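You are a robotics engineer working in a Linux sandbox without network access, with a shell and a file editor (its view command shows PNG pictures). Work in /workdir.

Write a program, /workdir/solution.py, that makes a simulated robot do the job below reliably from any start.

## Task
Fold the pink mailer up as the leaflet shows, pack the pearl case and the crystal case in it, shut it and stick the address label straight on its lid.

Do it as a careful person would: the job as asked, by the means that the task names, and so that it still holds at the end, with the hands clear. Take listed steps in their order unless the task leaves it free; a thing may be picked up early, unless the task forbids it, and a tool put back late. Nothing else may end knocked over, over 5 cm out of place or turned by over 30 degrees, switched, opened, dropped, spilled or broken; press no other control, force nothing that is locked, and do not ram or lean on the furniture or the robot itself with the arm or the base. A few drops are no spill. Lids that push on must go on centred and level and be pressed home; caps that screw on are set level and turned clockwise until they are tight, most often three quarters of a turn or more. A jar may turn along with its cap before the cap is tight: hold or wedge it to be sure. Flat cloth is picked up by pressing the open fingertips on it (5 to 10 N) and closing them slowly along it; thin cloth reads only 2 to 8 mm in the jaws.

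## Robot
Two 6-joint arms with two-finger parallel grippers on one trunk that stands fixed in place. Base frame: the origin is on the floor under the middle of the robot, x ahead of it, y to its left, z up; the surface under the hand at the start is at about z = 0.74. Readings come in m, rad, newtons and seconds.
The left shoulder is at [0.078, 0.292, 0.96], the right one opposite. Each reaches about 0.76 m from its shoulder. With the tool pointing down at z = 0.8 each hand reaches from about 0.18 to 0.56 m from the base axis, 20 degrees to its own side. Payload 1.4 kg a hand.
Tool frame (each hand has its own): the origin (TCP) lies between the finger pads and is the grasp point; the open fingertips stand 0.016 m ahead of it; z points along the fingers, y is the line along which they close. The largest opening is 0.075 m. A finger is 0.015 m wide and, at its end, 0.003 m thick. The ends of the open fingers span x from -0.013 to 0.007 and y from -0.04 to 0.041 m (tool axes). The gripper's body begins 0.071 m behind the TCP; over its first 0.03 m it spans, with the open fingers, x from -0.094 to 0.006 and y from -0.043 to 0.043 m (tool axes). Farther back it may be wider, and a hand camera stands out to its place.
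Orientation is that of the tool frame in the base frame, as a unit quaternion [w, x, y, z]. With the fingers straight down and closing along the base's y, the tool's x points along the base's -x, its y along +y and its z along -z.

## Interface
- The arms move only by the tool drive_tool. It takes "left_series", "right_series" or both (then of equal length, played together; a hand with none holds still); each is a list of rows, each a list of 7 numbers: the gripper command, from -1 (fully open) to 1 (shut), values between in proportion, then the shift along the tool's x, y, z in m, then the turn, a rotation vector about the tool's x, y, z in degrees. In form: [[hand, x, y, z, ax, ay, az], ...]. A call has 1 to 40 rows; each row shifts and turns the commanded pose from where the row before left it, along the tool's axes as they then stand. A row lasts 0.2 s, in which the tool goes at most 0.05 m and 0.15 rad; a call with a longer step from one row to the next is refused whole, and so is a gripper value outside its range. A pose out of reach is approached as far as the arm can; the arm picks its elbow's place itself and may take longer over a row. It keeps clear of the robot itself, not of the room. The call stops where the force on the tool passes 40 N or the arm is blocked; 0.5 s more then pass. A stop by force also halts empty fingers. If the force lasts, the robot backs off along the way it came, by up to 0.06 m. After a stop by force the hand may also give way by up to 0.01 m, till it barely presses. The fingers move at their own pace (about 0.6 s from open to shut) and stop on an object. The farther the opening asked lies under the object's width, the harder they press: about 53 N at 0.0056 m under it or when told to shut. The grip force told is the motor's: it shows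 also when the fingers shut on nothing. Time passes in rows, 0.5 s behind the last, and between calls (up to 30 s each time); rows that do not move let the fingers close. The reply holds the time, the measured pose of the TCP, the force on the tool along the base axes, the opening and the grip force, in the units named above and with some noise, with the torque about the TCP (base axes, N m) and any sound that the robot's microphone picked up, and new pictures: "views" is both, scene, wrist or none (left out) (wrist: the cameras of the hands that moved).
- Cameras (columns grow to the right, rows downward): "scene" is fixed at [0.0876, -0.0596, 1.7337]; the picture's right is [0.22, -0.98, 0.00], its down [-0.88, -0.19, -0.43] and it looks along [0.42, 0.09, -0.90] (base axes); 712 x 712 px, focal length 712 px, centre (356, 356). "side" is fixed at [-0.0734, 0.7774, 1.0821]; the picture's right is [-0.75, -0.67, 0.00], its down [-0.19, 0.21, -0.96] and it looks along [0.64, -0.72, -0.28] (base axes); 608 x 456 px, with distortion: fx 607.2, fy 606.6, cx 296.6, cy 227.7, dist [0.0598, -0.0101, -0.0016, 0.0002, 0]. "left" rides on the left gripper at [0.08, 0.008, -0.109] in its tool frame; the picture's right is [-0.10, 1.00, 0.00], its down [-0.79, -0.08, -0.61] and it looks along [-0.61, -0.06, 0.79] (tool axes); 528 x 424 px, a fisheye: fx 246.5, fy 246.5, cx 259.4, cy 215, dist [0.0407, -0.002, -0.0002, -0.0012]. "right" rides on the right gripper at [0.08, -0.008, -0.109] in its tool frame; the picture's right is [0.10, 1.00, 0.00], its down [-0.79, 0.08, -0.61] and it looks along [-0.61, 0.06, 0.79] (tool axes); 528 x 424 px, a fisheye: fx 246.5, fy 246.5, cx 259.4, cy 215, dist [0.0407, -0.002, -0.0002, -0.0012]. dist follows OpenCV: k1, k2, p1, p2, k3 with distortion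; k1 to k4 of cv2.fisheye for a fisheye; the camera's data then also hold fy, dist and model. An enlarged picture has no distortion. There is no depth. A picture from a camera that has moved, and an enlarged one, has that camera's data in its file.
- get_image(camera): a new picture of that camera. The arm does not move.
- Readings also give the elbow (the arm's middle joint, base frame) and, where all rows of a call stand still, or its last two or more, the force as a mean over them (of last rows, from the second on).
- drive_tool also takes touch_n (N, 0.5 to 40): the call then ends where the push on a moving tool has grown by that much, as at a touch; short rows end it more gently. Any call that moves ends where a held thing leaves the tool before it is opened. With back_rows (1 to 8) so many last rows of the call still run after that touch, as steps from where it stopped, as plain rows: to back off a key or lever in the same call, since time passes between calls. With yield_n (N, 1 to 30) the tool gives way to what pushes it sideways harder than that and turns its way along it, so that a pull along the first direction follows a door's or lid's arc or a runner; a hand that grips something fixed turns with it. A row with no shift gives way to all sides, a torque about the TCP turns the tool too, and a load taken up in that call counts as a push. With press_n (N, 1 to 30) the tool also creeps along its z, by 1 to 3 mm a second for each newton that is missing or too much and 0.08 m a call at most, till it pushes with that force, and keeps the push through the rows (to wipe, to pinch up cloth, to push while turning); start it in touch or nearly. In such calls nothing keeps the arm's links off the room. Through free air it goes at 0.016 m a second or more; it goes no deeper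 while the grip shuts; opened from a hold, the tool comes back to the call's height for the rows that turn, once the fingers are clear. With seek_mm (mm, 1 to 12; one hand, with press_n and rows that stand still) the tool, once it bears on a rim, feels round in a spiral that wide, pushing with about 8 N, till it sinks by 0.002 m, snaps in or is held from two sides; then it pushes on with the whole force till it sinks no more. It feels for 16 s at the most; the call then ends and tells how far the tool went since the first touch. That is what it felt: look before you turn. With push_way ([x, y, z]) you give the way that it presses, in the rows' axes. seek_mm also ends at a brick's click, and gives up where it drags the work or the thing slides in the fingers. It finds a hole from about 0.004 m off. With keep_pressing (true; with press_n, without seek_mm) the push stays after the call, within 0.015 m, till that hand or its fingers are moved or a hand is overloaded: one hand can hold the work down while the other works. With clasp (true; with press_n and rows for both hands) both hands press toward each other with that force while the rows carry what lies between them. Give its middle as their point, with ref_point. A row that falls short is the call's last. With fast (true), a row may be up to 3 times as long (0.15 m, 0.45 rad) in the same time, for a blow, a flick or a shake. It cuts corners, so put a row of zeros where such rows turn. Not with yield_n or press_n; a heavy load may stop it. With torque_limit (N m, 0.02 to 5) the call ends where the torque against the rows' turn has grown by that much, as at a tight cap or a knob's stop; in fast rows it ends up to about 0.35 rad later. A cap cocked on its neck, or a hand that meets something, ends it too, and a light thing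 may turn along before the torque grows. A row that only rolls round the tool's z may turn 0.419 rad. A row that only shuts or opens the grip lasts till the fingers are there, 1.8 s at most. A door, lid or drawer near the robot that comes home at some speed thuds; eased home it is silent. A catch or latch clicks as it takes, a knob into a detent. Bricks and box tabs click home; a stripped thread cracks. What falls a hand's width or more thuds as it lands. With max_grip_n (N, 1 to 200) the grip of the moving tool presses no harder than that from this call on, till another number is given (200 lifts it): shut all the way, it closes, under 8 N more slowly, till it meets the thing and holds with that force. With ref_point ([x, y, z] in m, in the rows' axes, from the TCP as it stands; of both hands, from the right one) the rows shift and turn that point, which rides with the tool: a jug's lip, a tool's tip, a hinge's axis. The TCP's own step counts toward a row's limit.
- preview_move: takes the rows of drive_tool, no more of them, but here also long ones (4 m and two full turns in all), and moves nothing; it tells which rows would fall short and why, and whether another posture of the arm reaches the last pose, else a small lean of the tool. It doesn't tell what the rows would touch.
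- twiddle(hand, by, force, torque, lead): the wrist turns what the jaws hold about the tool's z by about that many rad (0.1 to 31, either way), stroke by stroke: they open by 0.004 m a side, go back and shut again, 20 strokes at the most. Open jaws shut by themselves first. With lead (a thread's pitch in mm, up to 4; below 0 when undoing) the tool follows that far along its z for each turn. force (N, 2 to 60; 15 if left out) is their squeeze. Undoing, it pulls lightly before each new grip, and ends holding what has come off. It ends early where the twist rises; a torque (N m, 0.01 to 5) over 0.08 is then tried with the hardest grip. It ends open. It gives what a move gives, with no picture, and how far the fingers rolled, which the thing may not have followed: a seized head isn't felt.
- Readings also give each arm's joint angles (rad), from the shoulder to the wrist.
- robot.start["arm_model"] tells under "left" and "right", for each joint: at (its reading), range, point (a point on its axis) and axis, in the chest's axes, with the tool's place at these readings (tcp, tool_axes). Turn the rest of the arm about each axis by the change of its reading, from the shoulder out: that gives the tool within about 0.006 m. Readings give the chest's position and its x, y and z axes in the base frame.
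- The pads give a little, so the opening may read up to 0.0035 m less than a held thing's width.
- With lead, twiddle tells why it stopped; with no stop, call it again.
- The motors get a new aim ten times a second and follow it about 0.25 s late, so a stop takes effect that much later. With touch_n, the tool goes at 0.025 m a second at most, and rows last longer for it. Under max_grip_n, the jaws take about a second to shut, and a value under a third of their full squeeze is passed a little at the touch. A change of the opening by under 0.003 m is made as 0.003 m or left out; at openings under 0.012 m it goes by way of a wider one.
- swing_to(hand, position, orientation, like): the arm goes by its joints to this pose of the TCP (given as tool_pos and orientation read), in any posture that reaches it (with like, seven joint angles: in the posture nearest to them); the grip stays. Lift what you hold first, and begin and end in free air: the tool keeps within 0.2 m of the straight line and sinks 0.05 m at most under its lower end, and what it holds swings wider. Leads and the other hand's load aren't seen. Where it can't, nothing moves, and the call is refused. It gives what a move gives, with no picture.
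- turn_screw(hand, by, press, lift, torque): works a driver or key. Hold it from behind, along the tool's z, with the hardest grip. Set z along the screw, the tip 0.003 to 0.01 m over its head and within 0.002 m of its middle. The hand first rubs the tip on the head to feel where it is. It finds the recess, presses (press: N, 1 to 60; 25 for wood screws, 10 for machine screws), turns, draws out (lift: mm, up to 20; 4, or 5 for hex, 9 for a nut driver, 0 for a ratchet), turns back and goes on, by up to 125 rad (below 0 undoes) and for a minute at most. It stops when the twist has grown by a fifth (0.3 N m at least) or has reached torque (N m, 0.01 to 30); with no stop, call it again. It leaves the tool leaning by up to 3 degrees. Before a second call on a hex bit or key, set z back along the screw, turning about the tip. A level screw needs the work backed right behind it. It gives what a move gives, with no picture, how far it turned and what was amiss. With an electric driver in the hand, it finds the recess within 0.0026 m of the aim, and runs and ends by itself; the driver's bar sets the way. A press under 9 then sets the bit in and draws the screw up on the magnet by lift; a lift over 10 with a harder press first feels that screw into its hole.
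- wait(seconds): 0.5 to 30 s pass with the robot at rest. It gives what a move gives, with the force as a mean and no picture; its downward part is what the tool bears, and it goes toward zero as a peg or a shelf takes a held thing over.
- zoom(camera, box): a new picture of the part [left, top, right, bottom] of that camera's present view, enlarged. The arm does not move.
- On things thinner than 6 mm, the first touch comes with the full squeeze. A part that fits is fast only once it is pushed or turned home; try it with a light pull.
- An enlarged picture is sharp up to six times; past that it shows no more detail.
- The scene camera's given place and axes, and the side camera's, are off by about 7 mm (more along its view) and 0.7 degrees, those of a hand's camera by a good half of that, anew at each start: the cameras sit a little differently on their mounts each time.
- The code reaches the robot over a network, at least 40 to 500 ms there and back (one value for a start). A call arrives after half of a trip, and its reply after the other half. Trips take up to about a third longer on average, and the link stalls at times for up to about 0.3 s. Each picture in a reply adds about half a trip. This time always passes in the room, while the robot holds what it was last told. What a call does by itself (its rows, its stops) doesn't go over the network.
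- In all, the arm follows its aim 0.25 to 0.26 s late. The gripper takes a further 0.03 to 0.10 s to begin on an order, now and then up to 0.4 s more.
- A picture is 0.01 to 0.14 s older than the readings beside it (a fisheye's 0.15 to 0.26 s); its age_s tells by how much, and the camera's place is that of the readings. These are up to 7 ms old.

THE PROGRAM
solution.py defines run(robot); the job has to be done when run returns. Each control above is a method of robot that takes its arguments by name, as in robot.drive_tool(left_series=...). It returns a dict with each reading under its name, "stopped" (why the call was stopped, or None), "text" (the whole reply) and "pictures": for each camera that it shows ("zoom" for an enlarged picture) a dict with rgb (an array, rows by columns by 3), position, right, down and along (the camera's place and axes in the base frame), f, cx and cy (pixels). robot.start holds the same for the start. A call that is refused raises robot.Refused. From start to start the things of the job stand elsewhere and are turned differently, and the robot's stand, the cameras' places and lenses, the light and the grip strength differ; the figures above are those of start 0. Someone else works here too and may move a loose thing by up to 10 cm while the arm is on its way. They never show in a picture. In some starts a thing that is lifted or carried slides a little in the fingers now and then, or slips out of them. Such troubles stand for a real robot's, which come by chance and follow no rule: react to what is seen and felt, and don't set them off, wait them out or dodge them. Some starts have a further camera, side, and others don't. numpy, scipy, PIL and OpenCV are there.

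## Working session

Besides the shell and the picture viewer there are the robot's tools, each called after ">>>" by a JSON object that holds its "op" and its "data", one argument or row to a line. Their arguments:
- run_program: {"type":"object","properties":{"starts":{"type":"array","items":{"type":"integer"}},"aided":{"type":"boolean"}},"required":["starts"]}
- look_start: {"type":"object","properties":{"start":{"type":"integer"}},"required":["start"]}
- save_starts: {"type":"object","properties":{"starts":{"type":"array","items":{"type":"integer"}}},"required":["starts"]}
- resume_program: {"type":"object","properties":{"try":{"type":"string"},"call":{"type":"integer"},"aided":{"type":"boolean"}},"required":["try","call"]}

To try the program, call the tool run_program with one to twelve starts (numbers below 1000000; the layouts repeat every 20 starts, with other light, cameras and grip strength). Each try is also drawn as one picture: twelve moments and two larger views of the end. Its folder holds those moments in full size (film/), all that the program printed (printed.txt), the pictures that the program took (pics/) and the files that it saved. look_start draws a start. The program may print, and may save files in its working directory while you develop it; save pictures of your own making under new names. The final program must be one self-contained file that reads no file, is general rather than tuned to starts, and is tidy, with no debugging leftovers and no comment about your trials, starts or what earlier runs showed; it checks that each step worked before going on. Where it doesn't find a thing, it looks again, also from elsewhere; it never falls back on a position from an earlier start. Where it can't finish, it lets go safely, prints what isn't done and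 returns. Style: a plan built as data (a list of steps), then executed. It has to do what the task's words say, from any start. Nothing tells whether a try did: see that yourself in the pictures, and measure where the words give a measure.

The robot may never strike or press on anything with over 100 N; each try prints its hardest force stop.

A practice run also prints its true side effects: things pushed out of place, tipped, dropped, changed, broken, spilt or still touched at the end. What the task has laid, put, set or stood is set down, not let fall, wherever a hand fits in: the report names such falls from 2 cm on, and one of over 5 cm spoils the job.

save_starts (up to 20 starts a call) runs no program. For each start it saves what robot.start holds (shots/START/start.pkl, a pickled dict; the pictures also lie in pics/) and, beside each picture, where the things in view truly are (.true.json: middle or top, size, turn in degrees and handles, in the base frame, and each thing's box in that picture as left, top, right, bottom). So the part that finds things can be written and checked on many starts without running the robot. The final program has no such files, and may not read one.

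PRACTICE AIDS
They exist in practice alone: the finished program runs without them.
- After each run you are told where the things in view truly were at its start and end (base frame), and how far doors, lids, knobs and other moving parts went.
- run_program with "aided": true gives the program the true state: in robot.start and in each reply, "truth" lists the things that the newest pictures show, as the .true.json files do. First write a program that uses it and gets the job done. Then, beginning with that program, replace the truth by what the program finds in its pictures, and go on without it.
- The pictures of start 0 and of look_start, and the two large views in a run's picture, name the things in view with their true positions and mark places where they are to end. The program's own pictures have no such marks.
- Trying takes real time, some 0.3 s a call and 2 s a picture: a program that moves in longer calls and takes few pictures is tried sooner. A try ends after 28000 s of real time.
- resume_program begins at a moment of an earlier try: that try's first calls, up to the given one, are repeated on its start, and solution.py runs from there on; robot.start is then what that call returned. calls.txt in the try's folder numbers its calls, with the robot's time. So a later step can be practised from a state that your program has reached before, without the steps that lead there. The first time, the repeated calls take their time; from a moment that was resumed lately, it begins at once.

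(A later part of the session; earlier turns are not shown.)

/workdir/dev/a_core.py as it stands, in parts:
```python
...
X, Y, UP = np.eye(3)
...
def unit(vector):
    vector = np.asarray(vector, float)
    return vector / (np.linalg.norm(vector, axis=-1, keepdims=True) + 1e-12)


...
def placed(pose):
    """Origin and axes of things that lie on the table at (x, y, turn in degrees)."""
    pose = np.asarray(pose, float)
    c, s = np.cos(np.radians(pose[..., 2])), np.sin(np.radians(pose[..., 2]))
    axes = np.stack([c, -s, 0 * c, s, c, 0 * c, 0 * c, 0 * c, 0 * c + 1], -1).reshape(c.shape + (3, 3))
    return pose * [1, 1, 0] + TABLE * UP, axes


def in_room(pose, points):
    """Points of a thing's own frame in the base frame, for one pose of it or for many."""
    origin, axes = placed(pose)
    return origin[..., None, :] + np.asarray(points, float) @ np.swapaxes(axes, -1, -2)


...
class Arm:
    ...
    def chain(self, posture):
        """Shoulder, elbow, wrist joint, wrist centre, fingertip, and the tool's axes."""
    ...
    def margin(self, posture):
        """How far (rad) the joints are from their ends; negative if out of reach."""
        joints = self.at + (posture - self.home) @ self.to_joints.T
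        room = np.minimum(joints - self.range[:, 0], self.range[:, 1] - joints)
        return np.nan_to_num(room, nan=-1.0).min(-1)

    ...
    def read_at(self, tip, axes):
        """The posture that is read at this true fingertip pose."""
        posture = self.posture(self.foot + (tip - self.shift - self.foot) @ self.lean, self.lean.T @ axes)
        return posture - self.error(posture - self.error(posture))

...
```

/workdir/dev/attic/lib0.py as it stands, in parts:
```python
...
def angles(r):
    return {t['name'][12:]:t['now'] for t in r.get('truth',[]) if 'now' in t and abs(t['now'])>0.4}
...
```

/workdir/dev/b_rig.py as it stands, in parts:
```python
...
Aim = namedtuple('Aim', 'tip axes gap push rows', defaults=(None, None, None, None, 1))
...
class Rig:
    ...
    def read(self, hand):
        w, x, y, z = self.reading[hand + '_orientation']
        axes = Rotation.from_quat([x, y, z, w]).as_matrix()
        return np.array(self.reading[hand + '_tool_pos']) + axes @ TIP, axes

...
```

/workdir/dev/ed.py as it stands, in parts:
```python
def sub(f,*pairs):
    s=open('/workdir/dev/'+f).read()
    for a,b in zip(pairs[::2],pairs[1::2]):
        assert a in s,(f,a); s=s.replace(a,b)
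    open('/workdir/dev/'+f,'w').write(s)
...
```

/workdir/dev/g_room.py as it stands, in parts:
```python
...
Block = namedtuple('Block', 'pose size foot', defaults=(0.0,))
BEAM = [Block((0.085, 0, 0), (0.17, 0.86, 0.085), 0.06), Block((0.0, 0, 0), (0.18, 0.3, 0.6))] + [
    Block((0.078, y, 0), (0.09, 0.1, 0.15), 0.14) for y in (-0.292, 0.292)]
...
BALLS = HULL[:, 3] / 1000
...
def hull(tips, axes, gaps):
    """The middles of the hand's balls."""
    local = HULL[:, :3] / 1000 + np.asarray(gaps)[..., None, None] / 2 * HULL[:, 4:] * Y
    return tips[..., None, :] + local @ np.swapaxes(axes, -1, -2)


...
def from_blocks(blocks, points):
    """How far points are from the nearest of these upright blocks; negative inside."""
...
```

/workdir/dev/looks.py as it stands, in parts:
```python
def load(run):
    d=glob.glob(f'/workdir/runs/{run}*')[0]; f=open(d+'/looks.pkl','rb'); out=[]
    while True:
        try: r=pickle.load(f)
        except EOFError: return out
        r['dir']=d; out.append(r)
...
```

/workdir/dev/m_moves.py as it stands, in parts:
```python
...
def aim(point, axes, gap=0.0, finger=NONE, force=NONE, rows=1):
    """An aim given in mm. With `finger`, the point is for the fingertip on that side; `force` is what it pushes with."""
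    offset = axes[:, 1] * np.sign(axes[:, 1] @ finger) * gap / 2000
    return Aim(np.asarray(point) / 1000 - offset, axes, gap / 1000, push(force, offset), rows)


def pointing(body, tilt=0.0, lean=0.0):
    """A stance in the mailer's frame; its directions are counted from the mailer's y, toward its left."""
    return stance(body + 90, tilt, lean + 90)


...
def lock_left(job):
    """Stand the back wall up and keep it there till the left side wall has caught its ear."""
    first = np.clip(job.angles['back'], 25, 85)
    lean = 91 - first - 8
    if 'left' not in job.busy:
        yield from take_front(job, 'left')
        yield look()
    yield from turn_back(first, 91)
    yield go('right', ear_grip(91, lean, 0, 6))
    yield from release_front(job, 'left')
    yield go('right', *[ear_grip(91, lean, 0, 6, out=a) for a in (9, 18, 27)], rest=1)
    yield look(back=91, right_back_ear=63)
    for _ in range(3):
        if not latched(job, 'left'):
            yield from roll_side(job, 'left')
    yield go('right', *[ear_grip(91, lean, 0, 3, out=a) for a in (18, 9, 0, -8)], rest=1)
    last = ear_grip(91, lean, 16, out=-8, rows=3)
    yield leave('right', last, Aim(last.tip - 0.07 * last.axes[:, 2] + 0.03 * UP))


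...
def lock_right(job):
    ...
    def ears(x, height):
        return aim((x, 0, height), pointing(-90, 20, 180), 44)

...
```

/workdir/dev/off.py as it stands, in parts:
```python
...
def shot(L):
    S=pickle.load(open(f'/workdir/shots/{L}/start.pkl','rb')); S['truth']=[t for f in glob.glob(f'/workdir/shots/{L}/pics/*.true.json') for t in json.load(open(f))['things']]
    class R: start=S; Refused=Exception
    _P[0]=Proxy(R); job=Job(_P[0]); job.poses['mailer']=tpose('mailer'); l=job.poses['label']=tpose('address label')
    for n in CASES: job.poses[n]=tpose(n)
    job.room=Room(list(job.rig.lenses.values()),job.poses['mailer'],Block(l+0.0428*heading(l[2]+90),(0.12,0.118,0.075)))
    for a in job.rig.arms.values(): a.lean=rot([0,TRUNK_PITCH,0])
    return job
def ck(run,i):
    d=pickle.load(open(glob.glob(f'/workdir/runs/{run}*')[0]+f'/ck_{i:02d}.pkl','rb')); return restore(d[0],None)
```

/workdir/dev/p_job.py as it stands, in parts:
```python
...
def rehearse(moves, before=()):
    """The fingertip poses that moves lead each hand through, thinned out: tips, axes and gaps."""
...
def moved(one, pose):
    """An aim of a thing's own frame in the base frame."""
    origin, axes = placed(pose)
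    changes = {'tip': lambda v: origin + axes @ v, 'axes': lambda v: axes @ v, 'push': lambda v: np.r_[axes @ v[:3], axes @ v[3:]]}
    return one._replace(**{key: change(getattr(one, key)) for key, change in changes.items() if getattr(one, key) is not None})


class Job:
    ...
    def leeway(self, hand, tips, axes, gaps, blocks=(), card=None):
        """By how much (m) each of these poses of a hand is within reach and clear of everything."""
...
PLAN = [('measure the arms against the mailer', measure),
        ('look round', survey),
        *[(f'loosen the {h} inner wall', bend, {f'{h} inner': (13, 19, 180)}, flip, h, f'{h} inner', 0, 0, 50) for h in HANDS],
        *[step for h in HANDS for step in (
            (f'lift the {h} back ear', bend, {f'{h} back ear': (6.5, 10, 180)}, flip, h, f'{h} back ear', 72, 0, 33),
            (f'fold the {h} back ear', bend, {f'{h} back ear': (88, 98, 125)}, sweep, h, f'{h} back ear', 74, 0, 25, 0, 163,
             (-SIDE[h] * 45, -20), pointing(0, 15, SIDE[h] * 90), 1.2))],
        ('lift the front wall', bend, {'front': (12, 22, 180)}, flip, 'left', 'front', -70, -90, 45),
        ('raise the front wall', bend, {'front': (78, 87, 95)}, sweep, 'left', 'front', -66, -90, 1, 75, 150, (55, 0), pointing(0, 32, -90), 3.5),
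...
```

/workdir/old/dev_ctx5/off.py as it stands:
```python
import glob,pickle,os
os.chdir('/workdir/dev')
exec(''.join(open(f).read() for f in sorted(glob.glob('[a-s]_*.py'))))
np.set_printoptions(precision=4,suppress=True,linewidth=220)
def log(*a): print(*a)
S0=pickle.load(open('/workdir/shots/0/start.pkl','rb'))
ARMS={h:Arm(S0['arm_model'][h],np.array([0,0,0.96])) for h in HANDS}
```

```bash
cd /workdir/dev && cat e_card.py y_dev.py bld dry dryall t5.py x_lock.py sm lg
```

```text
# ---------------------------------------------------------------- the mailer as hinged panels

def cut_panels():
    """Each panel's parent, a point on its crease, the way it runs from there when flat, and its outline (mm)."""
    def band(half, near, far):
        return [(-half, near), (half, near), (half, far), (-half, far)]

    def both(half):
        return [tuple(p) for p in mirrored(half) * 1000]

    panels = {'base': (None, (0, 0), (0, 0), band(92, -52.4, 52.4)),
              'front': ('base', (0, -52.4), (0, -1), both(NOTCH + [(89.4, -106.3), (89.4, -52.4)])),
              'back': ('base', (0, 52.4), (0, 1), band(89.4, 52.4, 106.4)),
              'lid': ('back', (0, 106.4), (0, 1), band(82.4, 106.4, 207.3)),
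              'tuck': ('lid', (0, 207.3), (0, 1), both(TUCK))}
    parts = [('front ear', 'front', 89.4, [(x, -y) for x, y in EAR]), ('back ear', 'back', 89.4, EAR),
             ('wing', 'lid', 82.4, WING), ('outer', 'base', 92, [(92, -53), (146.6, -53), (146.6, 53), (92, 53)]),
             ('top', 'outer', 146.6, [(146.6, -49.7), (152.4, -49.7), (152.4, 49.7), (146.6, 49.7)]),
             ('inner', 'top', 152.4, [(152.4, -49.7), (204.7, -46.6), (204.7, 46.6), (152.4, 49.7)])]
    for side, way in (('left', -1), ('right', 1)):
        for name, parent, crease, outline in parts:
            panels[f'{side} {name}'] = (parent if parent in panels else f'{side} {parent}', (way * crease, 0), (way, 0),
                                        [(way * x, y) for x, y in outline])
    return panels


PANELS = cut_panels()
PIVOT = 0.8     # height of the creases' axes over the table, mm


def fold(angles):
    """Turn and shift (mm) that take each panel from the flat blank to its place at these crease angles."""
    moves = {'base': (np.eye(3), np.zeros(3))}
    for name, (parent, crease, way, _) in list(PANELS.items())[1:]:
        spin, point = turn(np.cross([*way, 0], UP), angles.get(name, 0.0)), np.array([*crease, PIVOT])
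        axes, shift = moves[parent]
        moves[name] = (axes @ spin, axes @ (point - spin @ point) + shift)
    return moves


def on_panel(name, point, angles):
    """Where a point of the flat blank (mm) lies when it is folded."""
    axes, shift = fold(angles)[name]
    return axes @ point + shift


def cover_panels(step=9.0):
    """Points all over each panel of the flat blank (mm)."""
    covers = {}
    for name, (_, _, _, outline) in PANELS.items():
        outline = np.array(outline, np.float32)
        lines = [np.linspace(a, b, int((b - a) / step) + 2) for a, b in zip(outline.min(0), outline.max(0))]
        points = [p for p in np.stack(np.meshgrid(*lines), -1).reshape(-1, 2) if cv2.pointPolygonTest(outline, p.tolist(), True) > -0.1]
        covers[name] = np.array([(*p, PIVOT) for p in points + list(outline)])
    return covers


COVERS = cover_panels()


def card_points(angles, outline=False):
    """Points on the folded card, or only its panels' corners, in the mailer's frame (m)."""
    parts = {name: COVERS[name][-len(PANELS[name][3]):] if outline else COVERS[name] for name in PANELS}
    return np.vstack([parts[name] @ axes.T + shift for name, (axes, shift) in fold(angles).items()]) / 1000

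# ================================================================ dev harness
import pickle, os, traceback, sys, base64, zlib, time
np.set_printoptions(precision=4,suppress=True,linewidth=220)
_LOG=[None]; _P=[None]; DRY=globals().get('DRY'); VERB=[1]
def log(*a):
    if _LOG[0] is None: _LOG[0]=open('log.txt','a')
    print(f'[{_P[0].n if _P[0] else 0}]',*a,file=_LOG[0],flush=True)
def pname(n): return n.replace('pink mailer ','').replace(' wall top',' top').replace(' wall','').replace('lid wing','wing').replace(' flap','').replace('pink ','')
class Proxy:
    def __init__(s,r,n=0): s.r=r; s.n=n; s.start=r.start; s.Refused=r.Refused; s.T={}; s.seen={}; s.eat(r.start)
    def eat(s,rep):
        for t in rep.get('truth',[]): s.T[pname(t['name'])]=t; s.seen[pname(t['name'])]=s.n
    def __getattr__(s,k):
        f=getattr(s.r,k)
        def g(**kw):
            s.n+=1; rep=f(**kw); s.eat(rep)
            extra=[l for l in rep['text'].split('\n') if l and not l.startswith(('left_','right_','time','chest','left joints','right joints','stops so far'))]
            if k=='drive_tool' and (extra or rep['stopped']): log('  !!',str(extra)[:200])
            return rep
        return g
def short(n): return ''.join(w[0] for w in n.split()) if n!='tuck' else 'tk'
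def tpose(n): t=_P[0].T[n]; return np.array([*t['centre'][:2],t['yaw']],float)
def tang(since): return {n:t['now'] for n,t in _P[0].T.items() if 'now' in t and _P[0].seen[n]>=since}
def fa(A): return ' '.join(f'{short(n)}={a:.0f}' for n,a in sorted(A.items()) if abs(a)>1.5)
def both(job,tag=''):
    if 'mailer' not in job.poses: return
    o,a=placed(job.poses['mailer']); m=_P[0].T.get('mailer'); out=[]; f=lambda v,n=0:','.join(f'{x:.{n}f}' for x in v)
    for h in [h for h in job.busy if job.busy[h]]:
        p,R=job.rig.where(h); out.append(f"{h[0].upper()} {f(a.T@(p-o)*1000)} e {f(a.T@(p-job.rig.aim[h].tip)*1000)} F {f(a.T@job.rig.force(h),1)} g{job.rig.gap(h)*1000:.0f}")
    ap=apart(job.rig.arms,{h:job.rig.aim[h][:3] for h in HANDS})
    log('    .',tag,' | '.join(out),f'apart {ap*1000:.0f}' if ap<0.03 else '','|',m and f"box {f(a.T@(np.array(m['centre'])-o)*1000)} {wrap(m['yaw']-job.poses['mailer'][2]):.0f} t{m['tilt']}",fa({n:a for n,a in tang(_P[0].n-1).items() if abs(a-SHOWN.get(n,0))>1.5 and not SHOWN.update({n:a})}))
_go=Job.go; SHOWN={}
def go_(s,h,aims,**k):
    try: _go(s,h,aims,**k)
    finally: both(s,h[0])
Job.go=go_
_see=Rig.see
def see_(s,name,*a,**k):
    v=_see(s,name,*a,**k)
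    if v: v.call=_P[0].n; v.name=name
    return v
Rig.see=see_
def meta(v): return {k:x for k,x in v.__dict__.items() if k in('position','axes','focal','centre','model','dist','size','call','name')}
def record(kind,job,views,**more):
    A=tang(min([v.call for v in views]+[_P[0].n]))
    pickle.dump(dict(kind=kind,views=[meta(v) for v in views],pose=job.poses['mailer'],angles=dict(job.angles),tangles=A,truth={n:t for n,t in _P[0].T.items() if 'now' not in t},busy=list(job.busy),step=STEP[0],**more),open('looks.pkl','ab')); return A
def terr(n,p,per=360):
    n={'label':'address label'}.get(n,n)
    if n not in _P[0].T or p is None: return '?'
    e=p-tpose(n); return f'{e[0]*1000:.0f},{e[1]*1000:.0f},{wrap(e[2],per):.1f}'
def log_look(s,views,bent,pose,A,q):
    T=record('look',s,views,bent=bent); d=pose-s.poses['mailer']
    log('  look',f'{pose[0]*1000:.0f},{pose[1]*1000:.0f},{pose[2]:.0f} d{d[0]*1000:.0f},{d[1]*1000:.0f},{d[2]:.0f} e{terr("mailer",pose)} q{q:.2f}',' '.join(f"{short(n)}={A[n]:.0f}"+(f"/{T[n]:.0f}" if abs(A[n]-T.get(n,A[n]))>2.5 else '') for n in A if n in bent or abs(A[n]-T.get(n,A[n]))>4 or abs(A[n]-s.angles[n])>6))
def log_glance(s,h,name,view,shift,q):
    record('glance',s,[view],name=name,at=s.poses[name],tip=s.rig.aim[h].tip)
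    log('  g'+h[0].upper(),','.join(f'{x:.1f}' for x in placed(s.poses[name])[1].T@shift*1000),f'q{q:.2f}')
def log_locate(s,views,name,pose,q):
    record('locate',s,views,name=name); log('  at',name[:5],f'n{len(views)} e{terr(name,pose,360 if name=="label" else 180)} q{q:.2f}')
def log_case(s,views,name,fit):
    record('case',s,views,name=name,at=fit[0]); o,a=placed(s.poses['mailer']); p=a.T@(placed(fit[0])[0]-o)*1000
    log('  in',name[:5],f'{p[0]:.0f},{p[1]:.0f},{wrap(fit[0][2]-s.poses["mailer"][2],180):.1f} e{terr(name,fit[0],180)} q{fit[1]:.2f}')
def log_way(h,room,best):
    if room.min()<min(0.002,room[0]-0.002,room[-1]-0.002): log('  note way',h[0],f'{room.min()*1000:.0f} at {room.argmin()}/{len(room)} ends {room[0]*1000:.0f} {room[-1]*1000:.0f} b{best}')
def dump(job,i):
    r=job.rig.robot; job.rig.robot=None
    d=job.__dict__|{'pinch':job.pinch and tuple(job.pinch),'busy':{h:tuple(a) for h,a in job.busy.items()},'room':job.room and {k:(tuple(v) if k=='feeder' else (v*1000).clip(-120,120).round().astype(np.int8)) for k,v in job.room.__dict__.items()},'rig':job.rig.__dict__|{'arms':{h:a.__dict__ for h,a in job.rig.arms.items()},'aim':{h:tuple(a) for h,a in job.rig.aim.items()},'lenses':{k:{a:b for a,b in v.__dict__.items() if a!='colours'}|{'rgb':None} for k,v in job.rig.lenses.items()}}}
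    pickle.dump((d,i,r.n,r.T),open(f'ck_{i:02d}.pkl','wb')); job.rig.robot=r
def make(cls,d): o=cls.__new__(cls); o.__dict__.update(d); return o
def restore(d,robot):
    job=make(Job,d); job.pinch=job.pinch and Pinch(*job.pinch); job.rig=make(Rig,d['rig']); job.rig.arms={h:make(Arm,a) for h,a in d['rig']['arms'].items()}; job.rig.robot=robot
    job.rig.aim={h:Aim(*a) for h,a in job.rig.aim.items()}; job.busy={h:Aim(*a) for h,a in job.busy.items()}; job.rig.lenses={k:make(View,v) for k,v in job.rig.lenses.items()}
    job.room=d['room'] and make(Room,{k:(Block(*v) if k=='feeder' else v/1000.) for k,v in d['room'].items()}); return job
STEP=[0]
def run(robot):
    first=0
    if RESUME:
        d,first,n,T=pickle.loads(zlib.decompress(base64.b64decode(RESUME))); _P[0]=robot=Proxy(robot,n); robot.seen=dict.fromkeys(T,0)|robot.seen; robot.T=T|robot.T; job=restore(d,robot)
    else:
        _P[0]=robot=Proxy(robot); job=Job(robot)
    try:
        for i,(name,fn,*args) in enumerate(PLAN):
            if i<first: continue
            if i>=STOP: break
            STEP[0]=i; log('=== step',i,name,f'cpu {time.process_time():.0f}'); ok=not attempt(job,fn,*args)
            if not ok: log('GIVEN UP'); attempt(job,let_go); return
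            dump(job,i+1)
        log('END OK')
    except Exception:
        t=traceback.format_exc().split('\n'); log('Traceback',' < '.join(l.strip()[18:].split(', ',1)[-1] for l in t[::-1] if l.startswith('  File'))[:190],t[-2])
#!/usr/bin/env python3
"""bld [-r RUN STEP] [-s STOP] extra.py ... : build dev solution from parts ([a-x]_*.py) + extras; prints the resume call"""
import sys,glob,os,pickle,base64,zlib,py_compile,re
os.chdir('/workdir/dev'); a=sys.argv[1:]; res='None'; stop=99
while a and a[0] in('-r','-s'):
    if a[0]=='-r':
        run=glob.glob('/workdir/runs/'+a[1]+'*')[0]; raw=open(f'{run}/ck_{int(a[2]):02d}.pkl','rb').read(); res=repr(base64.b64encode(zlib.compress(raw)).decode())
        print('resume: try',os.path.basename(run),'call',pickle.loads(raw)[2]); a=a[3:]
    else: stop=int(a[1]); a=a[2:]
parts=[f for f in sorted(glob.glob('[a-s]_*.py'))]
src=''.join(open(f).read() for f in parts+['y_dev.py']+a)+f'\nSTOP={stop}\nRESUME={res}\n'
compile(src,'solution.py','exec'); open('/workdir/solution.py','w').write(src); print('built',len(src))
#!/usr/bin/env python3
"""dry [-v] layouts..: run solution.py against a mock robot that tracks perfectly (log in /tmp/dryN/log.txt)"""
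import re,sys,os,pickle,copy,json,glob,numpy as np,zlib,base64,time
from scipy.spatial.transform import Rotation as Ro
class M:
    class Refused(Exception): pass
    def __init__(s):
        s.start=dict(S); s.r={k:v for k,v in S.items() if k!='pictures'}; s.width=None
        if G['RESUME']: s.r.update(pickle.loads(zlib.decompress(base64.b64decode(G['RESUME'])))[0]['rig']['reading'])
        else: s.start['truth']=[t for f in glob.glob(f'/workdir/shots/{L}/pics/*.true.json') for t in json.load(open(f))['things']]
    def rep(s,**k): return dict(s.r,text='',stopped=None,**k)
    def drive_tool(s,**k):
        for h in('left','right'):
            if h+'_series' not in k: continue
            w,x,y,z=s.r[h+'_orientation']; R=Ro.from_quat([x,y,z,w]).as_matrix(); p=np.array(s.r[h+'_tool_pos'])
            assert len(k[h+'_series'])<=40
            for row in k[h+'_series']:
                assert np.linalg.norm(row[1:4])<=0.05 and np.linalg.norm(row[4:])<=8.59,row
                p=p+R@row[1:4]; R=R@Ro.from_rotvec(row[4:],degrees=True).as_matrix()
            x,y,z,w=Ro.from_matrix(R).as_quat(); s.r[h+'_orientation']=[w,x,y,z]; s.r[h+'_tool_pos']=list(p); s.r[h+'_finger_gap']=(1-row[0])*0.0375
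        return s.rep(pictures={})
    def get_image(s,camera): return s.rep(pictures={camera:S['pictures'][camera]})
    def zoom(s,camera,box): return s.rep(pictures={'zoom':S['pictures'][camera]})
    def swing_to(s,hand,position,orientation,like=None): s.r[hand+'_orientation']=orientation; s.r[hand+'_tool_pos']=position; return s.rep()
    def wait(s,seconds): return s.rep()
    def preview_move(s,**k): return s.rep()
def survey(job):
    g=type('g',(),G); job.poses['mailer']=g.tpose('mailer'); l=g.tpose('address label'); job.poses['label']=l
    for n in g.CASES: job.poses[n]=g.tpose(n)
    job.room=g.Room(list(job.rig.lenses.values()),job.poses['mailer'],g.Block(l+0.0428*g.heading(l[2]+90),(0.12,0.118,0.075)))
    for a in job.rig.arms.values(): a.lean=g.rot([0,g.TRUNK_PITCH,0])
    job.rig.travel({h:job.rig.direct(h,job.lookout(h)) for h in g.HANDS})
def look(s,bent=None): s.angles.update(bent or {}); return s.close_views()
src=open('/workdir/solution.py').read()
for L in [int(a) for a in sys.argv[1:] if a!='-v'] or [15]:
    os.makedirs(f'/tmp/dry{L}',exist_ok=True); os.chdir(f'/tmp/dry{L}'); os.system('rm -f ./*')
    G={'__name__':'sol','DRY':True}; exec(compile(src,'solution.py','exec'),G); S=pickle.load(open(f'/workdir/shots/{L}/start.pkl','rb'))
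    G['PLAN'][:2]=[('m',lambda j:0),('s',survey)]; G['Job'].holds=lambda *a,**k:1; G['Job'].look=look; G['Job'].locate=lambda s,*a,**k:list(s.look_round()); G['Job'].glance=G['borne_out']=lambda *a,**k:0; G['label_on_lid']=lambda j:np.array([20,2.5]); t0=time.time()
    G['run'](M()); t=open('log.txt').read(); out=[]
    for l in t.split('\n'):
        w=l.split()
        if '=== step' in l: st=w[3]
        elif '  room ' in l: p=np.array(l.split('->')[1].split('rating')[0].strip(' []').split(),float); out.append(f'{st}:{p[0]*100:.0f},{p[1]*100:.0f},{p[2]:.0f}r{w[-1]}')
        elif '  drag ' in l and 'case' in l: out.append('F'+w[2][0])
        elif 'TROUBLE' in l: out.append(f'T{st}('+l.split('TROUBLE')[1][:50]+')')
        elif '  pinch' in l: out.append('P'+re.sub('[^-0-9,]|^.*?=','',l).replace(',,',',')+l.split("'")[1][0])
        elif 'note way' in l: out.append(f'W{st}{w[3]}{w[4]}')
        elif '  stow ' in l: out.append('S'+w[2][0])
    print(L,' '.join(out),f'{time.time()-t0:.0f}s',t[t.index('Traceback'):][:300].strip() if 'Traceback' in t else 'ok')
#!/bin/bash
(./dry 0 1 2 3 4 5 6 7 8 9 > /tmp/a.txt 2>&1 &  ./dry 10 11 12 13 14 15 16 17 18 19 > /tmp/b.txt 2>&1; wait); cat /tmp/a.txt /tmp/b.txt | sed 's/Traceback.*in run//' | cut -c1-260
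exec(open('off.py').read())
job=shot(0); job.room.open[:]=1; job.room.top[:]=1; job.room.feeder=Block((2,2,0),(0.1,0.1,0.1))
job.rig.travel=None
for i,(name,fn,*a) in enumerate(PLAN):
    if fn is bend: wanted,moves,*args=a; mv=moves(job,*args); upd={k:v[1] for k,v in wanted.items()}
    elif fn is lock: mv=a[1](job); upd={f'{a[0]} {n}':89.7 for n in('outer','top','inner')}|{'back':89.4}
    else: continue
    aims=rehearse(mv); out=[]
    for yaw in (-102,-90,-78):
      for y in (-0.06,0,0.06):
        xs=np.arange(0.25,0.50,0.005); s=job.slack(aims,np.array([(x,y,yaw) for x in xs])); ok=xs[s>0]
        out.append(f'{ok.min()*1000:.0f}-{ok.max()*1000:.0f}' if len(ok) else '   -   ')
      out.append('|')
    print(i,name[:22].ljust(22),' '.join(out)); job.angles.update(upd)

_both=both
def both(job,tag=''):
    A=tang(0); s='left' if STEP[0]==13 else 'right'
    if STEP[0] not in (13,14) or A[s+' outer']<80: return _both(job,tag)
    o,a=placed(job.poses['mailer']); m=_P[0].T['mailer']; f=lambda v,n=0:','.join(f'{x:.{n}f}' for x in v)
    p,R=job.rig.where(s)
    log('   .',f"{f(a.T@(p-o)*1000,1)} e {f(a.T@(p-job.rig.aim[s].tip)*1000,1)} r {f(np.degrees(a.T@rotvec(R@job.rig.aim[s].axes.T)),1)} F {f(a.T@job.rig.force(s))} g{job.rig.gap(s)*1000:.0f} box {f(a.T@(np.array(m['centre'])-o)*1000,1)} {wrap(m['yaw']-job.poses['mailer'][2]):.1f}",
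        f"o {A[s+' outer']:.1f} t {A[s+' top']:.1f} i {A[s+' inner']:.1f} sum {A[s+' top']+A[s+' inner']:.1f} ears {A[s+' front ear']:.1f} {A[s+' back ear']:.1f} f {A['front']:.1f} b {A['back']:.1f}")
#!/usr/bin/env python3
"""sm RUN.. [-from N]: very short log"""
import sys,glob,re
a=sys.argv[1:]; frm=0
if '-from' in a: frm=int(a[-1]); a=a[:-2]
for r in a:
  for d in sorted(glob.glob(f'/workdir/runs/{r}*')):
    out=[]; st=0; last=''; prev=None
    for l in open(d+'/log.txt'):
        m=re.match(r'\[(\d+)\] +(.*)',l.rstrip())
        if not m: continue
        n,t=m.groups(); o=None
        if t.startswith('=== step'): st=int(t.split()[2]); o=f'#{st}'; 
        elif t.startswith('drag'): o='d' if 'mailer' in t else 'F'
        elif t.startswith('stow'): o='S'+t[5]
        elif t.startswith('TROUBLE'): o=f'T[{n}:'+t[8:].replace('the ','').replace(' stands at','').replace(' degrees','')[:60]+']'
        elif t.startswith('!!'):
            if 'held thing left' in t and st in(12,13,14,17,18,19,20): continue
            o='click'*t.count('click') if 'heard: click' in t else f'![{n}:'+re.sub(r'[\[\]\']|stopped in |the |; commanded.*','',t[3:])[:60]+']'
            key=re.sub(r'\d','',o)
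            if key==prev: continue
        elif t.startswith('look'):
            w=t.split(); q=float(w[4][1:]); dd=[abs(int(x)) for x in w[2][1:].split(',')]
            if q<0.7 or max(dd[:2])>30: o=f'L[{n}:{w[2]} {w[4]}]'
        elif re.match('g[LR] ',t):
            w=t.split(); v=[abs(float(x)) for x in w[1].split(',')]
            if max(v)>4.5 or float(w[2][1:])<0.55: o=f'{w[0]}[{n}:{w[1]} {w[2]}]'
        elif t.startswith(('in ','Traceback','END','GIVEN','pinch','note')): o='{'+t[:230]+'}'
        elif t.startswith('at ') and float(t.split('q')[-1])<0.7: o='{'+t+'}'
        if o and st>=frm: out.append(o); prev=re.sub(r'\d','',o)
    s=' '.join(out); s=re.sub(r'(#\d+ (d )*)+(?=#)',lambda m:'d'*m[0].count('d')+' ' if 'd' in m[0] else '',s)
    print(d.split('/')[-1],s,f'[{n} calls]')
#!/bin/bash
# lg [RUN] : print log of newest (or named) run
d=$( [ -n "$1" ] && ls -d /workdir/runs/$1* | head -1 || ls -dt /workdir/runs/* | head -1); echo $d; cut -c1-${W:-230} $d/log.txt
```

```bash
cd /workdir/dev && cat off.py && cat > t6.py <<'EOF'
import sys
exec(open('off.py').read())
job=shot(0); job.room.open[:]=1; job.room.top[:]=1; job.room.feeder=Block((2,2,0),(0.1,0.1,0.1))
job.rig.travel=None
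STEP_=int(sys.argv[1]); poses=[np.array(eval(a),float)*[.001,.001,1] for a in sys.argv[2:]]
for i,(name,fn,*a) in enumerate(PLAN):
    if fn is bend: wanted,moves,*args=a; mv=moves(job,*args); upd={k:v[1] for k,v in wanted.items()}
    elif fn is lock: mv=a[1](job); upd={f'{a[0]} {n}':89.7 for n in('outer','top','inner')}|{'back':89.4}
    else: continue
    aims=rehearse(mv)
    if i==STEP_:
        for pose in poses:
            print('pose',pose)
            for hand,(tips,axes,gaps) in aims.items():
                arm=job.rig.arms[hand]; T=in_room(pose,tips); A=placed(pose)[1]@axes
                lw=job.leeway(hand,T,A,gaps); P=arm.read_at(T,A); J=arm.at+(P-arm.home)@arm.to_joints.T
                room=np.minimum(J-arm.range[:,0],arm.range[:,1]-J)
                bad=np.argsort(lw)[:4]
                for k in bad:
                    if lw[k]<0.004: print('  ',hand,k,(tips[k]*1000).round(),'z',axes[k][:,2].round(2),'x',axes[k][:,0].round(2),f'lw {lw[k]*1000:.0f} joint {np.nanargmin(room[k]) if not np.isnan(room[k]).all() else -1} m {arm.margin(P[k]):.2f} q {J[k].round(2)}')
    job.angles.update(upd)
EOF
python3 t6.py 8 320,0,-90 350,0,-90 290,0,-90; python3 t6.py 13 330,0,-90 350,0,-90; python3 t6.py 14 330,0,-90 350,0,-90 400,0,-90
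```

```text
import glob,pickle,os,json
os.chdir('/workdir/dev')
exec(''.join(open(f).read() for f in sorted(glob.glob('[a-s]_*.py'))+['y_dev.py']))
def log(*a): print(*a)
def shot(L):
    S=pickle.load(open(f'/workdir/shots/{L}/start.pkl','rb')); S['truth']=[t for f in glob.glob(f'/workdir/shots/{L}/pics/*.true.json') for t in json.load(open(f))['things']]
    class R: start=S; Refused=Exception
    _P[0]=Proxy(R); job=Job(_P[0]); job.poses['mailer']=tpose('mailer'); l=job.poses['label']=tpose('address label')
    for n in CASES: job.poses[n]=tpose(n)
    job.room=Room(list(job.rig.lenses.values()),job.poses['mailer'],Block(l+0.0428*heading(l[2]+90),(0.12,0.118,0.075)))
    for a in job.rig.arms.values(): a.lean=rot([0,TRUNK_PITCH,0])
    return job
def ck(run,i):
    d=pickle.load(open(glob.glob(f'/workdir/runs/{run}*')[0]+f'/ck_{i:02d}.pkl','rb')); return restore(d[0],None)
pose [  0.32   0.   -90.  ]
   left 0 [-70. -59.  23.] z [ 0.   -0.73 -0.68] x [-1.  0.  0.] lw -6 joint 3 m 0.01 q [ 0.69  1.16  1.17  1.52  1.08 -1.07]
   left 12 [-70. -54.  25.] z [ 0.   -0.71 -0.71] x [-1.  0.  0.] lw 1 joint 3 m 0.04 q [ 0.69  1.13  1.19  1.49  1.09 -1.05]
   left 3 [-70. -74.   1.] z [ 0.    0.03 -1.  ] x [-1.  0.  0.] lw 2 joint 2 m 0.96 q [ 0.99  0.56  2.09  0.48  1.59 -0.58]
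   left 2 [-70. -74.   5.] z [ 0.    0.03 -1.  ] x [-1.  0.  0.] lw 2 joint 2 m 0.97 q [ 0.99  0.55  2.09  0.49  1.59 -0.58]
pose [  0.35   0.   -90.  ]
   left 0 [-70. -59.  23.] z [ 0.   -0.73 -0.68] x [-1.  0.  0.] lw -41 joint 3 m -0.13 q [ 0.65  1.27  0.93  1.66  1.1  -1.1 ]
   left 12 [-70. -54.  25.] z [ 0.   -0.71 -0.71] x [-1.  0.  0.] lw -33 joint 3 m -0.09 q [ 0.65  1.25  0.96  1.63  1.12 -1.09]
pose [  0.29   0.   -90.  ]
   left 3 [-70. -74.   1.] z [ 0.    0.03 -1.  ] x [-1.  0.  0.] lw -28 joint 2 m 0.89 q [ 1.07  0.52  2.16  0.45  1.59 -0.5 ]
   left 2 [-70. -74.   5.] z [ 0.    0.03 -1.  ] x [-1.  0.  0.] lw -28 joint 2 m 0.89 q [ 1.07  0.5   2.16  0.46  1.59 -0.5 ]
   left 1 [-70. -74.  61.] z [ 0.    0.03 -1.  ] x [-1.  0.  0.] lw -27 joint 3 m 0.86 q [ 1.07  0.35  2.1   0.67  1.59 -0.5 ]
   left 4 [-70. -74.   1.] z [ 0.    0.03 -1.  ] x [-1.  0.  0.] lw -13 joint 2 m 0.89 q [ 1.07  0.52  2.16  0.45  1.59 -0.5 ]
pose [  0.33   0.   -90.  ]
   left 7 [-192.    0.   22.] z [ 0.6   0.53 -0.6 ] x [ 0.37 -0.85 -0.37] lw -9 joint 2 m 0.25 q [-0.09  0.48  2.8  -0.8   0.87  0.4 ]
   left 6 [-196.    0.    8.] z [ 0.6   0.53 -0.6 ] x [ 0.37 -0.85 -0.37] lw -9 joint 2 m 0.26 q [-0.11  0.57  2.79 -0.87  0.86  0.38]
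   left 8 [-185.    0.   36.] z [ 0.6   0.53 -0.6 ] x [ 0.37 -0.85 -0.37] lw -8 joint 2 m 0.24 q [-0.05  0.38  2.81 -0.74  0.89  0.44]
   left 5 [-210.    0.    7.] z [ 0.6   0.53 -0.6 ] x [ 0.37 -0.85 -0.37] lw -8 joint 2 m 0.28 q [-0.17  0.56  2.77 -0.8   0.82  0.31]
   right 20 [ 79. -20. 103.] z [ 0.1   0.74 -0.67] x [-0.09 -0.66 -0.74] lw -40 joint 2 m 0.69 q [1.02 0.12 2.36 0.24 2.31 1.  ]
pose [  0.35   0.   -90.  ]
   right 20 [ 79. -20. 103.] z [ 0.1   0.74 -0.67] x [-0.09 -0.66 -0.74] lw -20 joint 2 m 0.72 q [0.96 0.15 2.33 0.19 2.28 0.93]
pose [  0.33   0.   -90.  ]
   right 3 [86.  0. 22.] z [ 0.    0.34 -0.94] x [-1.  0. -0.] lw -52 joint 5 m -0.17 q [0.68 0.33 2.44 0.09 1.78 2.23]
   right 2 [100.   0.  22.] z [ 0.    0.34 -0.94] x [-1.  0. -0.] lw -42 joint 5 m -0.13 q [0.64 0.31 2.48 0.07 1.76 2.19]
   right 1 [116.   0.  22.] z [ 0.    0.34 -0.94] x [-1.  0. -0.] lw -29 joint 5 m -0.08 q [0.59 0.28 2.52 0.04 1.75 2.14]
   right 0 [116.   0.  70.] z [ 0.    0.34 -0.94] x [-1.  0. -0.] lw -29 joint 5 m -0.08 q [0.59 0.1  2.46 0.29 1.75 2.13]
pose [  0.35   0.   -90.  ]
   right 3 [86.  0. 22.] z [ 0.    0.34 -0.94] x [-1.  0. -0.] lw -41 joint 5 m -0.12 q [0.64 0.37 2.38 0.11 1.76 2.18]
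   right 2 [100.   0.  22.] z [ 0.    0.34 -0.94] x [-1.  0. -0.] lw -31 joint 5 m -0.08 q [0.6  0.35 2.41 0.08 1.75 2.14]
   right 1 [116.   0.  22.] z [ 0.    0.34 -0.94] x [-1.  0. -0.] lw -19 joint 5 m -0.04 q [0.55 0.32 2.45 0.06 1.74 2.1 ]
   right 0 [116.   0.  70.] z [ 0.    0.34 -0.94] x [-1.  0. -0.] lw -19 joint 5 m -0.03 q [0.55 0.16 2.39 0.29 1.74 2.09]
pose [  0.4   0.  -90. ]
   right 3 [86.  0. 22.] z [ 0.    0.34 -0.94] x [-1.  0. -0.] lw -19 joint 5 m -0.03 q [0.55 0.48 2.2  0.16 1.74 2.09]
   right 2 [100.   0.  22.] z [ 0.    0.34 -0.94] x [-1.  0. -0.] lw -10 joint 5 m 0.00 q [0.51 0.46 2.23 0.14 1.73 2.06]
   right 1 [116.   0.  22.] z [ 0.    0.34 -0.94] x [-1.  0. -0.] lw 1 joint 5 m 0.05 q [0.46 0.44 2.27 0.12 1.71 2.01]
   right 0 [116.   0.  70.] z [ 0.    0.34 -0.94] x [-1.  0. -0.] lw 2 joint 5 m 0.05 q [0.46 0.3  2.21 0.31 1.71 2.01]
```

```bash
cd /workdir/dev && python3 - <<'EOF'
import sys; sys.path.insert(0,'/workdir/dev'); from ed import *
sub('m_moves.py',"return aim((x, 0, height), pointing(-90, 20, 180), 44)","return aim((x, 0, height), pointing(90, 38, -90), 44)",
 "Aim(last.tip - 0.07 * last.axes[:, 2] + 0.03 * UP))","Aim(last.tip - 0.02 * last.axes[:, 2] + 0.065 * UP))")
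sub('p_job.py',"flip, 'left', 'front', -70, -90, 45)","flip, 'left', 'front', -70, -90, 35)","{'front': (12, 22, 180)}","{'front': (11, 18, 180)}")
EOF
python3 t5.py; cat ed.py
```

```text
2 loosen the left inner     -    270-380 270-460 |    -    285-330 285-420 |    -       -    320-385 |
3 loosen the right inner 320-385    -       -    | 285-420 285-330    -    | 270-460 270-380    -    |
4 lift the left back ear    -    250-320 250-385 |    -    250-320 250-380 |    -    250-320 250-375 |
5 fold the left back ear 315-390 315-410 315-420 | 305-440 305-455 305-465 | 285-485 285-495 285-465 |
6 lift the right back ea 250-370 250-315    -    | 250-370 250-310    -    | 250-380 250-315    -    |
7 fold the right back ea 285-465 285-495 285-485 | 305-465 305-455 305-440 | 315-420 315-410 315-390 |
8 lift the front wall       -    320-350 320-385 | 320-340 320-375 320-405 | 330-375 330-405 330-430 |
9 raise the front wall   320-445 320-490 320-495 | 320-455 320-495 320-495 | 330-460 330-490 330-470 |
10 fold the right front e 355-495 355-495 355-495 | 320-495 320-495 320-495 | 305-495 305-495 305-495 |
11 fold the left front ea 305-495 305-495 305-495 | 320-495 320-495 320-495 | 355-495 355-495 355-495 |
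12 lift the back wall     320-430 320-410 320-385 | 305-395 305-375 305-345 | 305-370 305-340 305-305 |
13 lock the left side wal 345-440 345-420 345-395 | 340-410 340-385 340-355 |    -       -       -    |
14 lock the right side wa 390-495 390-495 390-485 | 340-495 340-495 340-495 | 320-495 320-495 320-495 |
17 fold the right wing    250-410 250-410 250-395 | 250-460 250-465 250-455 | 250-395 250-400 250-395 |
18 fold the left wing     250-395 250-400 250-395 | 250-455 250-465 250-460 | 250-395 250-410 250-410 |
19 fold the tuck flap     250-470 270-460 270-420 | 270-460 270-435 270-400 | 300-430 300-410 305-375 |
20 shut the lid           315-460 315-435 315-395 | 310-440 310-415 310-375 | 315-420 315-390 315-350 |
def sub(f,*pairs):
    s=open('/workdir/dev/'+f).read()
    for a,b in zip(pairs[::2],pairs[1::2]):
        assert a in s,(f,a); s=s.replace(a,b)
    open('/workdir/dev/'+f,'w').write(s)
def cut(f,a,b,new):
    """replace from the start of a up to (not including) b; b=None: to the end"""
    s=open('/workdir/dev/'+f).read(); i=s.index(a); j=s.index(b,i+1) if b else len(s); open('/workdir/dev/'+f,'w').write(s[:i]+new+s[j:])
```

```bash
cd /workdir/dev && python3 - <<'EOF'
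import sys; sys.path.insert(0,'/workdir/dev'); from ed import *
sub('dry',"G['Job'].look=look;","G['Job'].look=look; G['Job'].hold=lambda s,seconds:setattr(s.rig,'clicks',s.rig.clicks+2*(G['STEP'][0] in(13,14)));")
EOF
./bld && grep -n -B12 -A6 "meet" /workdir/runs/067_start25/log.txt | cut -c1-220 | head -60; grep -n -B6 -A2 "meet" /workdir/runs/067_start23/log.txt | cut -c1-220 | head -30
```

```text
built 122452
97-[244]     . l L -59,-78,9 e 1,-4,1 F 2.7,1.4,16.2 g51  | box 3,-0,1 0 t0 f=19
98-[245]     . l L -59,-79,70 e 1,0,0 F 0.2,-0.0,-0.2 g63  | box 3,-0,1 0 t0 f=14
99-[250]   look 335,57,-89 d-0,0,-0 e0,3,-0.4 q0.91 f=14
100-[250] === step 9 raise the front wall cpu 30
101-[250]   room [  0.335   0.057 -89.433] -> [   0.36    0.   -138.  ] rating 14
102-[250]   drag mailer 11 of 12 [('left', array([0.28, 0.11, 0.74]), array([-1.,  0.,  0.])), ('right', array([ 0.35, -0.03,  0.74]), array([-0.5,  0.9,  0. ]))]
103-[261]   look 337,10,-130 d-14,4,4 e-0,3,0.1 q0.90 
104-[261]   room [   0.337    0.01  -129.902] -> [   0.36    0.   -138.  ] rating 14
105-[261]   drag mailer 4 of 4 [('left', array([0.41, 0.12, 0.74]), array([-1.,  0.,  0.])), ('right', array([ 0.47, -0.12,  0.74]), array([-1.,  0.,  0.]))]
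106-[272]   look 355,-4,-136 d-5,-4,2 e0,3,-0.0 q0.90 
107-[274]   gL 0.5,-1.0,0.0 q0.88
108-[276]   gR 2.2,-2.3,0.0 q0.89
109:[277]   !! ["right hand out of reach, approached as far as the arm can: row 8 (row 8: the arm would meet the robot's body; short by 0.011 m and 0.035 rad)"]
110-[277]     . r L -61,-118,52 e -0,-2,1 F -0.8,0.2,-0.4 g0 | R 57,-1,0 e 0,0,0 F 3.1,0.2,17.0 g0  | box 2,2,1 0 t0 
111-[277]   TROUBLE a hand was stopped: it fell short
112:[280]   !! ["right hand out of reach, approached as far as the arm can: row 5 (row 5: the arm would meet the robot's body; short by 0.01 m and 0.0 rad)"]
113-[281]   !! ['right hand out of reach, approached as far as the arm can: row 16 (row 16: joint 4 at its end (1 is at the shoulder); short by 0.005 m and 0.017 rad)']
114-[281]   TROUBLE a hand was held up on its way: it fell short
115-[287]   look 340,-21,-134 d-15,-17,2 e0,2,0.1 q0.91 
116-[287]   room [   0.34    -0.021 -133.882] -> [   0.36    0.   -138.  ] rating 14
117-[287]   drag mailer 5 of 5 [('left', array([0.37, 0.08, 0.74]), array([-1.,  0.,  0.])), ('right', array([ 0.48, -0.15,  0.74]), array([-1.,  0.,  0.]))]
118-[298]   look 372,12,-140 d12,12,-2 e-0,3,-0.3 q0.90 
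322-[901]   room [  0.355  -0.001 270.114] -> [   0.4     0.04 -120.  ] rating 14
323-[902]     . l L -104,17,23 e 0,-1,-2 F 0.7,-0.3,7.0 g2  | box -28,36,1 -32 t0 b=28
324-[905]   look 398,36,240 d-2,-4,0 e7,9,2.4 q0.89 
325-[907]   gR -2.2,-0.0,0.0 q0.86
326-[911]     . r L -46,-56,23 e 1,-1,-2 F -0.1,0.8,5.4 g2 | R 89,59,28 e -0,-1,-1 F 0.2,0.5,-0.3 g26  | box 11,-1,1 -2 t0 
327-[912]     . r L -46,-56,23 e 1,-1,-2 F 0.8,0.8,5.1 g2 | R 89,59,28 e -1,-1,-1 F -0.3,-0.3,0.1 g2  | box 11,-1,1 -2 t0 rbe=90
328:[913]   !! ['right hand out of reach, approached as far as the arm can: row 13 (row 13: the arm would meet the other arm; short by 0.004 m and 0.087 rad)']
329-[913]     . r L -46,-56,23 e 1,-1,-2 F -0.1,-0.7,3.9 g2 | R 90,33,23 e 0,0,0 F 0.2,1.5,4.2 g2 apart 15 | box 11,-1,1 -2 t0 b=82
330-[913]   TROUBLE a hand was stopped: it fell short
331:[914]   !! ['left hand out of reach, approached as far as the arm can: row 1 (row 1: the arm would meet the other arm; short by 0.007 m and 0.035 rad)']
332-[923]   look 392,41,240 d-5,4,-1 e-2,15,1.6 q0.44 f=124/81 b=1 lfe=30/81 li=108/25 rfe=133/95 ro=13/1
333-[928]   look 394,42,239 d-4,6,-1 e0,16,1.3 q0.42 f=142/81 b=1 lfe=11/81 li=91/25 rfe=147/95 ro=11/1 ri=31/26
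```

```bash
cd /workdir/dev && cat > t7.py <<'EOF'
exec(open('off.py').read())
job=ck('067_start25',9); pose=np.array([0.355,-0.004,-136]); arm=job.rig.arms['right']
for h in (85,50,20,1.6):
    a=moved(aim((55,0,h),pointing(0,32,-90)),pose); P=arm.read_at(a.tip,a.axes)
    pts,ax=arm.chain(P); joint,wrist=pts[2],pts[3]; motor=unit(np.cross(wrist - joint, np.cross(UP, wrist - arm.foot)))
    B=np.array([pts[1],joint,wrist,wrist+0.07*motor]); print(h,B.round(3).tolist(),[(from_blocks([b],B)*1000).round().tolist() for b in BEAM], arm.margin(P).round(2), (job.leeway('right',a.tip[None],a.axes[None],0.0)*1000).round())
    print('   hull',[((from_blocks([b],hull(a.tip,a.axes,0.0))-BALLS).min()*1000).round() for b in BEAM])
EOF
python3 t7.py; grep -h "would meet the robot" /workdir/runs/*/log.txt | wc -l;  grep -l "would meet the robot" /workdir/runs/*/log.txt
```

```text
85 [[0.105, -0.267, 1.222], [0.252, -0.161, 1.046], [0.283, -0.138, 0.982], [0.331, -0.103, 1.018]] [[337.0, 180.0, 149.0, 209.0], [118.0, 162.0, 193.0, 241.0], [192.0, 153.0, 190.0, 250.0], [544.0, 423.0, 413.0, 403.0]] 0.61 [39.]
   hull [np.float64(44.0), np.float64(95.0), np.float64(146.0), np.float64(265.0)]
50 [[0.133, -0.247, 1.214], [0.252, -0.16, 1.009], [0.283, -0.138, 0.946], [0.331, -0.103, 0.982]] [[329.0, 149.0, 128.0, 188.0], [106.0, 162.0, 193.0, 241.0], [185.0, 152.0, 190.0, 250.0], [523.0, 423.0, 412.0, 403.0]] 0.56 [15.]
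   hull [np.float64(20.0), np.float64(95.0), np.float64(146.0), np.float64(265.0)]
20 [[0.16, -0.227, 1.203], [0.252, -0.16, 0.978], [0.282, -0.138, 0.915], [0.331, -0.103, 0.951]] [[318.0, 124.0, 116.0, 174.0], [104.0, 162.0, 192.0, 241.0], [177.0, 152.0, 190.0, 250.0], [502.0, 422.0, 412.0, 402.0]] 0.54 [10.]
   hull [np.float64(15.0), np.float64(95.0), np.float64(146.0), np.float64(265.0)]
1.6 [[0.176, -0.215, 1.193], [0.251, -0.16, 0.959], [0.282, -0.138, 0.895], [0.331, -0.103, 0.931]] [[308.0, 110.0, 113.0, 167.0], [108.0, 162.0, 192.0, 241.0], [174.0, 152.0, 190.0, 250.0], [488.0, 422.0, 412.0, 402.0]] 0.54 [10.]
   hull [np.float64(15.0), np.float64(95.0), np.float64(146.0), np.float64(266.0)]
19
/workdir/runs/013_start15/log.txt
/workdir/runs/020_start15/log.txt
/workdir/runs/021_start15/log.txt
/workdir/runs/023_start15/log.txt
/workdir/runs/035_start15/log.txt
/workdir/runs/060_start15/log.txt
/workdir/runs/061_start15/log.txt
/workdir/runs/067_start25/log.txt
```

```bash
cd /workdir/dev && cat t_bm.py; python3 - <<'EOF'
import pickle
d=pickle.load(open('/workdir/dev/beam.pkl','rb')); print(type(d),len(d)); print(d[0] if isinstance(d,list) else d.keys())
EOF
```

```text
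exec(open('off.py').read()); exec(open('clr.py').read())
P=pickle.load(open('../runs/058_start15/probe.pkl','rb')); xs=[0.42]+list(np.arange(0.39,0.157,-0.006)); D=[]
for c,t in P:
    m=re.search(r'\(row (\d+): ([^;]*); short by ([\d.]+)',t)
    if not m: print('none',np.round(c[1:],2),t[:80]); continue
    if 'meet the robot' not in m[2] or int(m[1])<2: print('other',np.round(c[1:],2),m[1],m[2]); continue
    h,y,z,b,tl,l,g=c; x=xs[int(m[1])-1]+float(m[3]); a=Aim(np.array([x,y,z]),stance(b,tl,l),g); C=hand_cloud(h,a); D.append((h,a,c))
    o={}
    for k,p in C.items():
        d=np.maximum(np.maximum([0.0,-0.43,0.80]-p,p-[0.17,0.43,0.885]),0); i=np.linalg.norm(d,axis=1).argmin(); o[k]=(np.linalg.norm(d[i]),p[i])
    k=min(o,key=lambda k:o[k][0])
    if len(D)<200: print(h[0],f'x{x*1000:.0f} y{y*1000:.0f} z{z*1000:.0f} b{b:.0f} t{tl:.0f} l{l:.0f} g{g*1000:.0f}',k,f'{o[k][0]*1000:.0f}',(o[k][1]*1000).round().astype(int))
pickle.dump([(h,tuple(a),c) for h,a,c in D],open('beam.pkl','wb'))
<class 'list'> 74
('left', (array([0.169, 0.   , 0.745]), array([[-1.,  0.,  0.],
       [ 0.,  1.,  0.],
       [ 0.,  0., -1.]]), 0.0, None), ('left', 0.0, 0.745, 0, 0, 0, 0.0))
```

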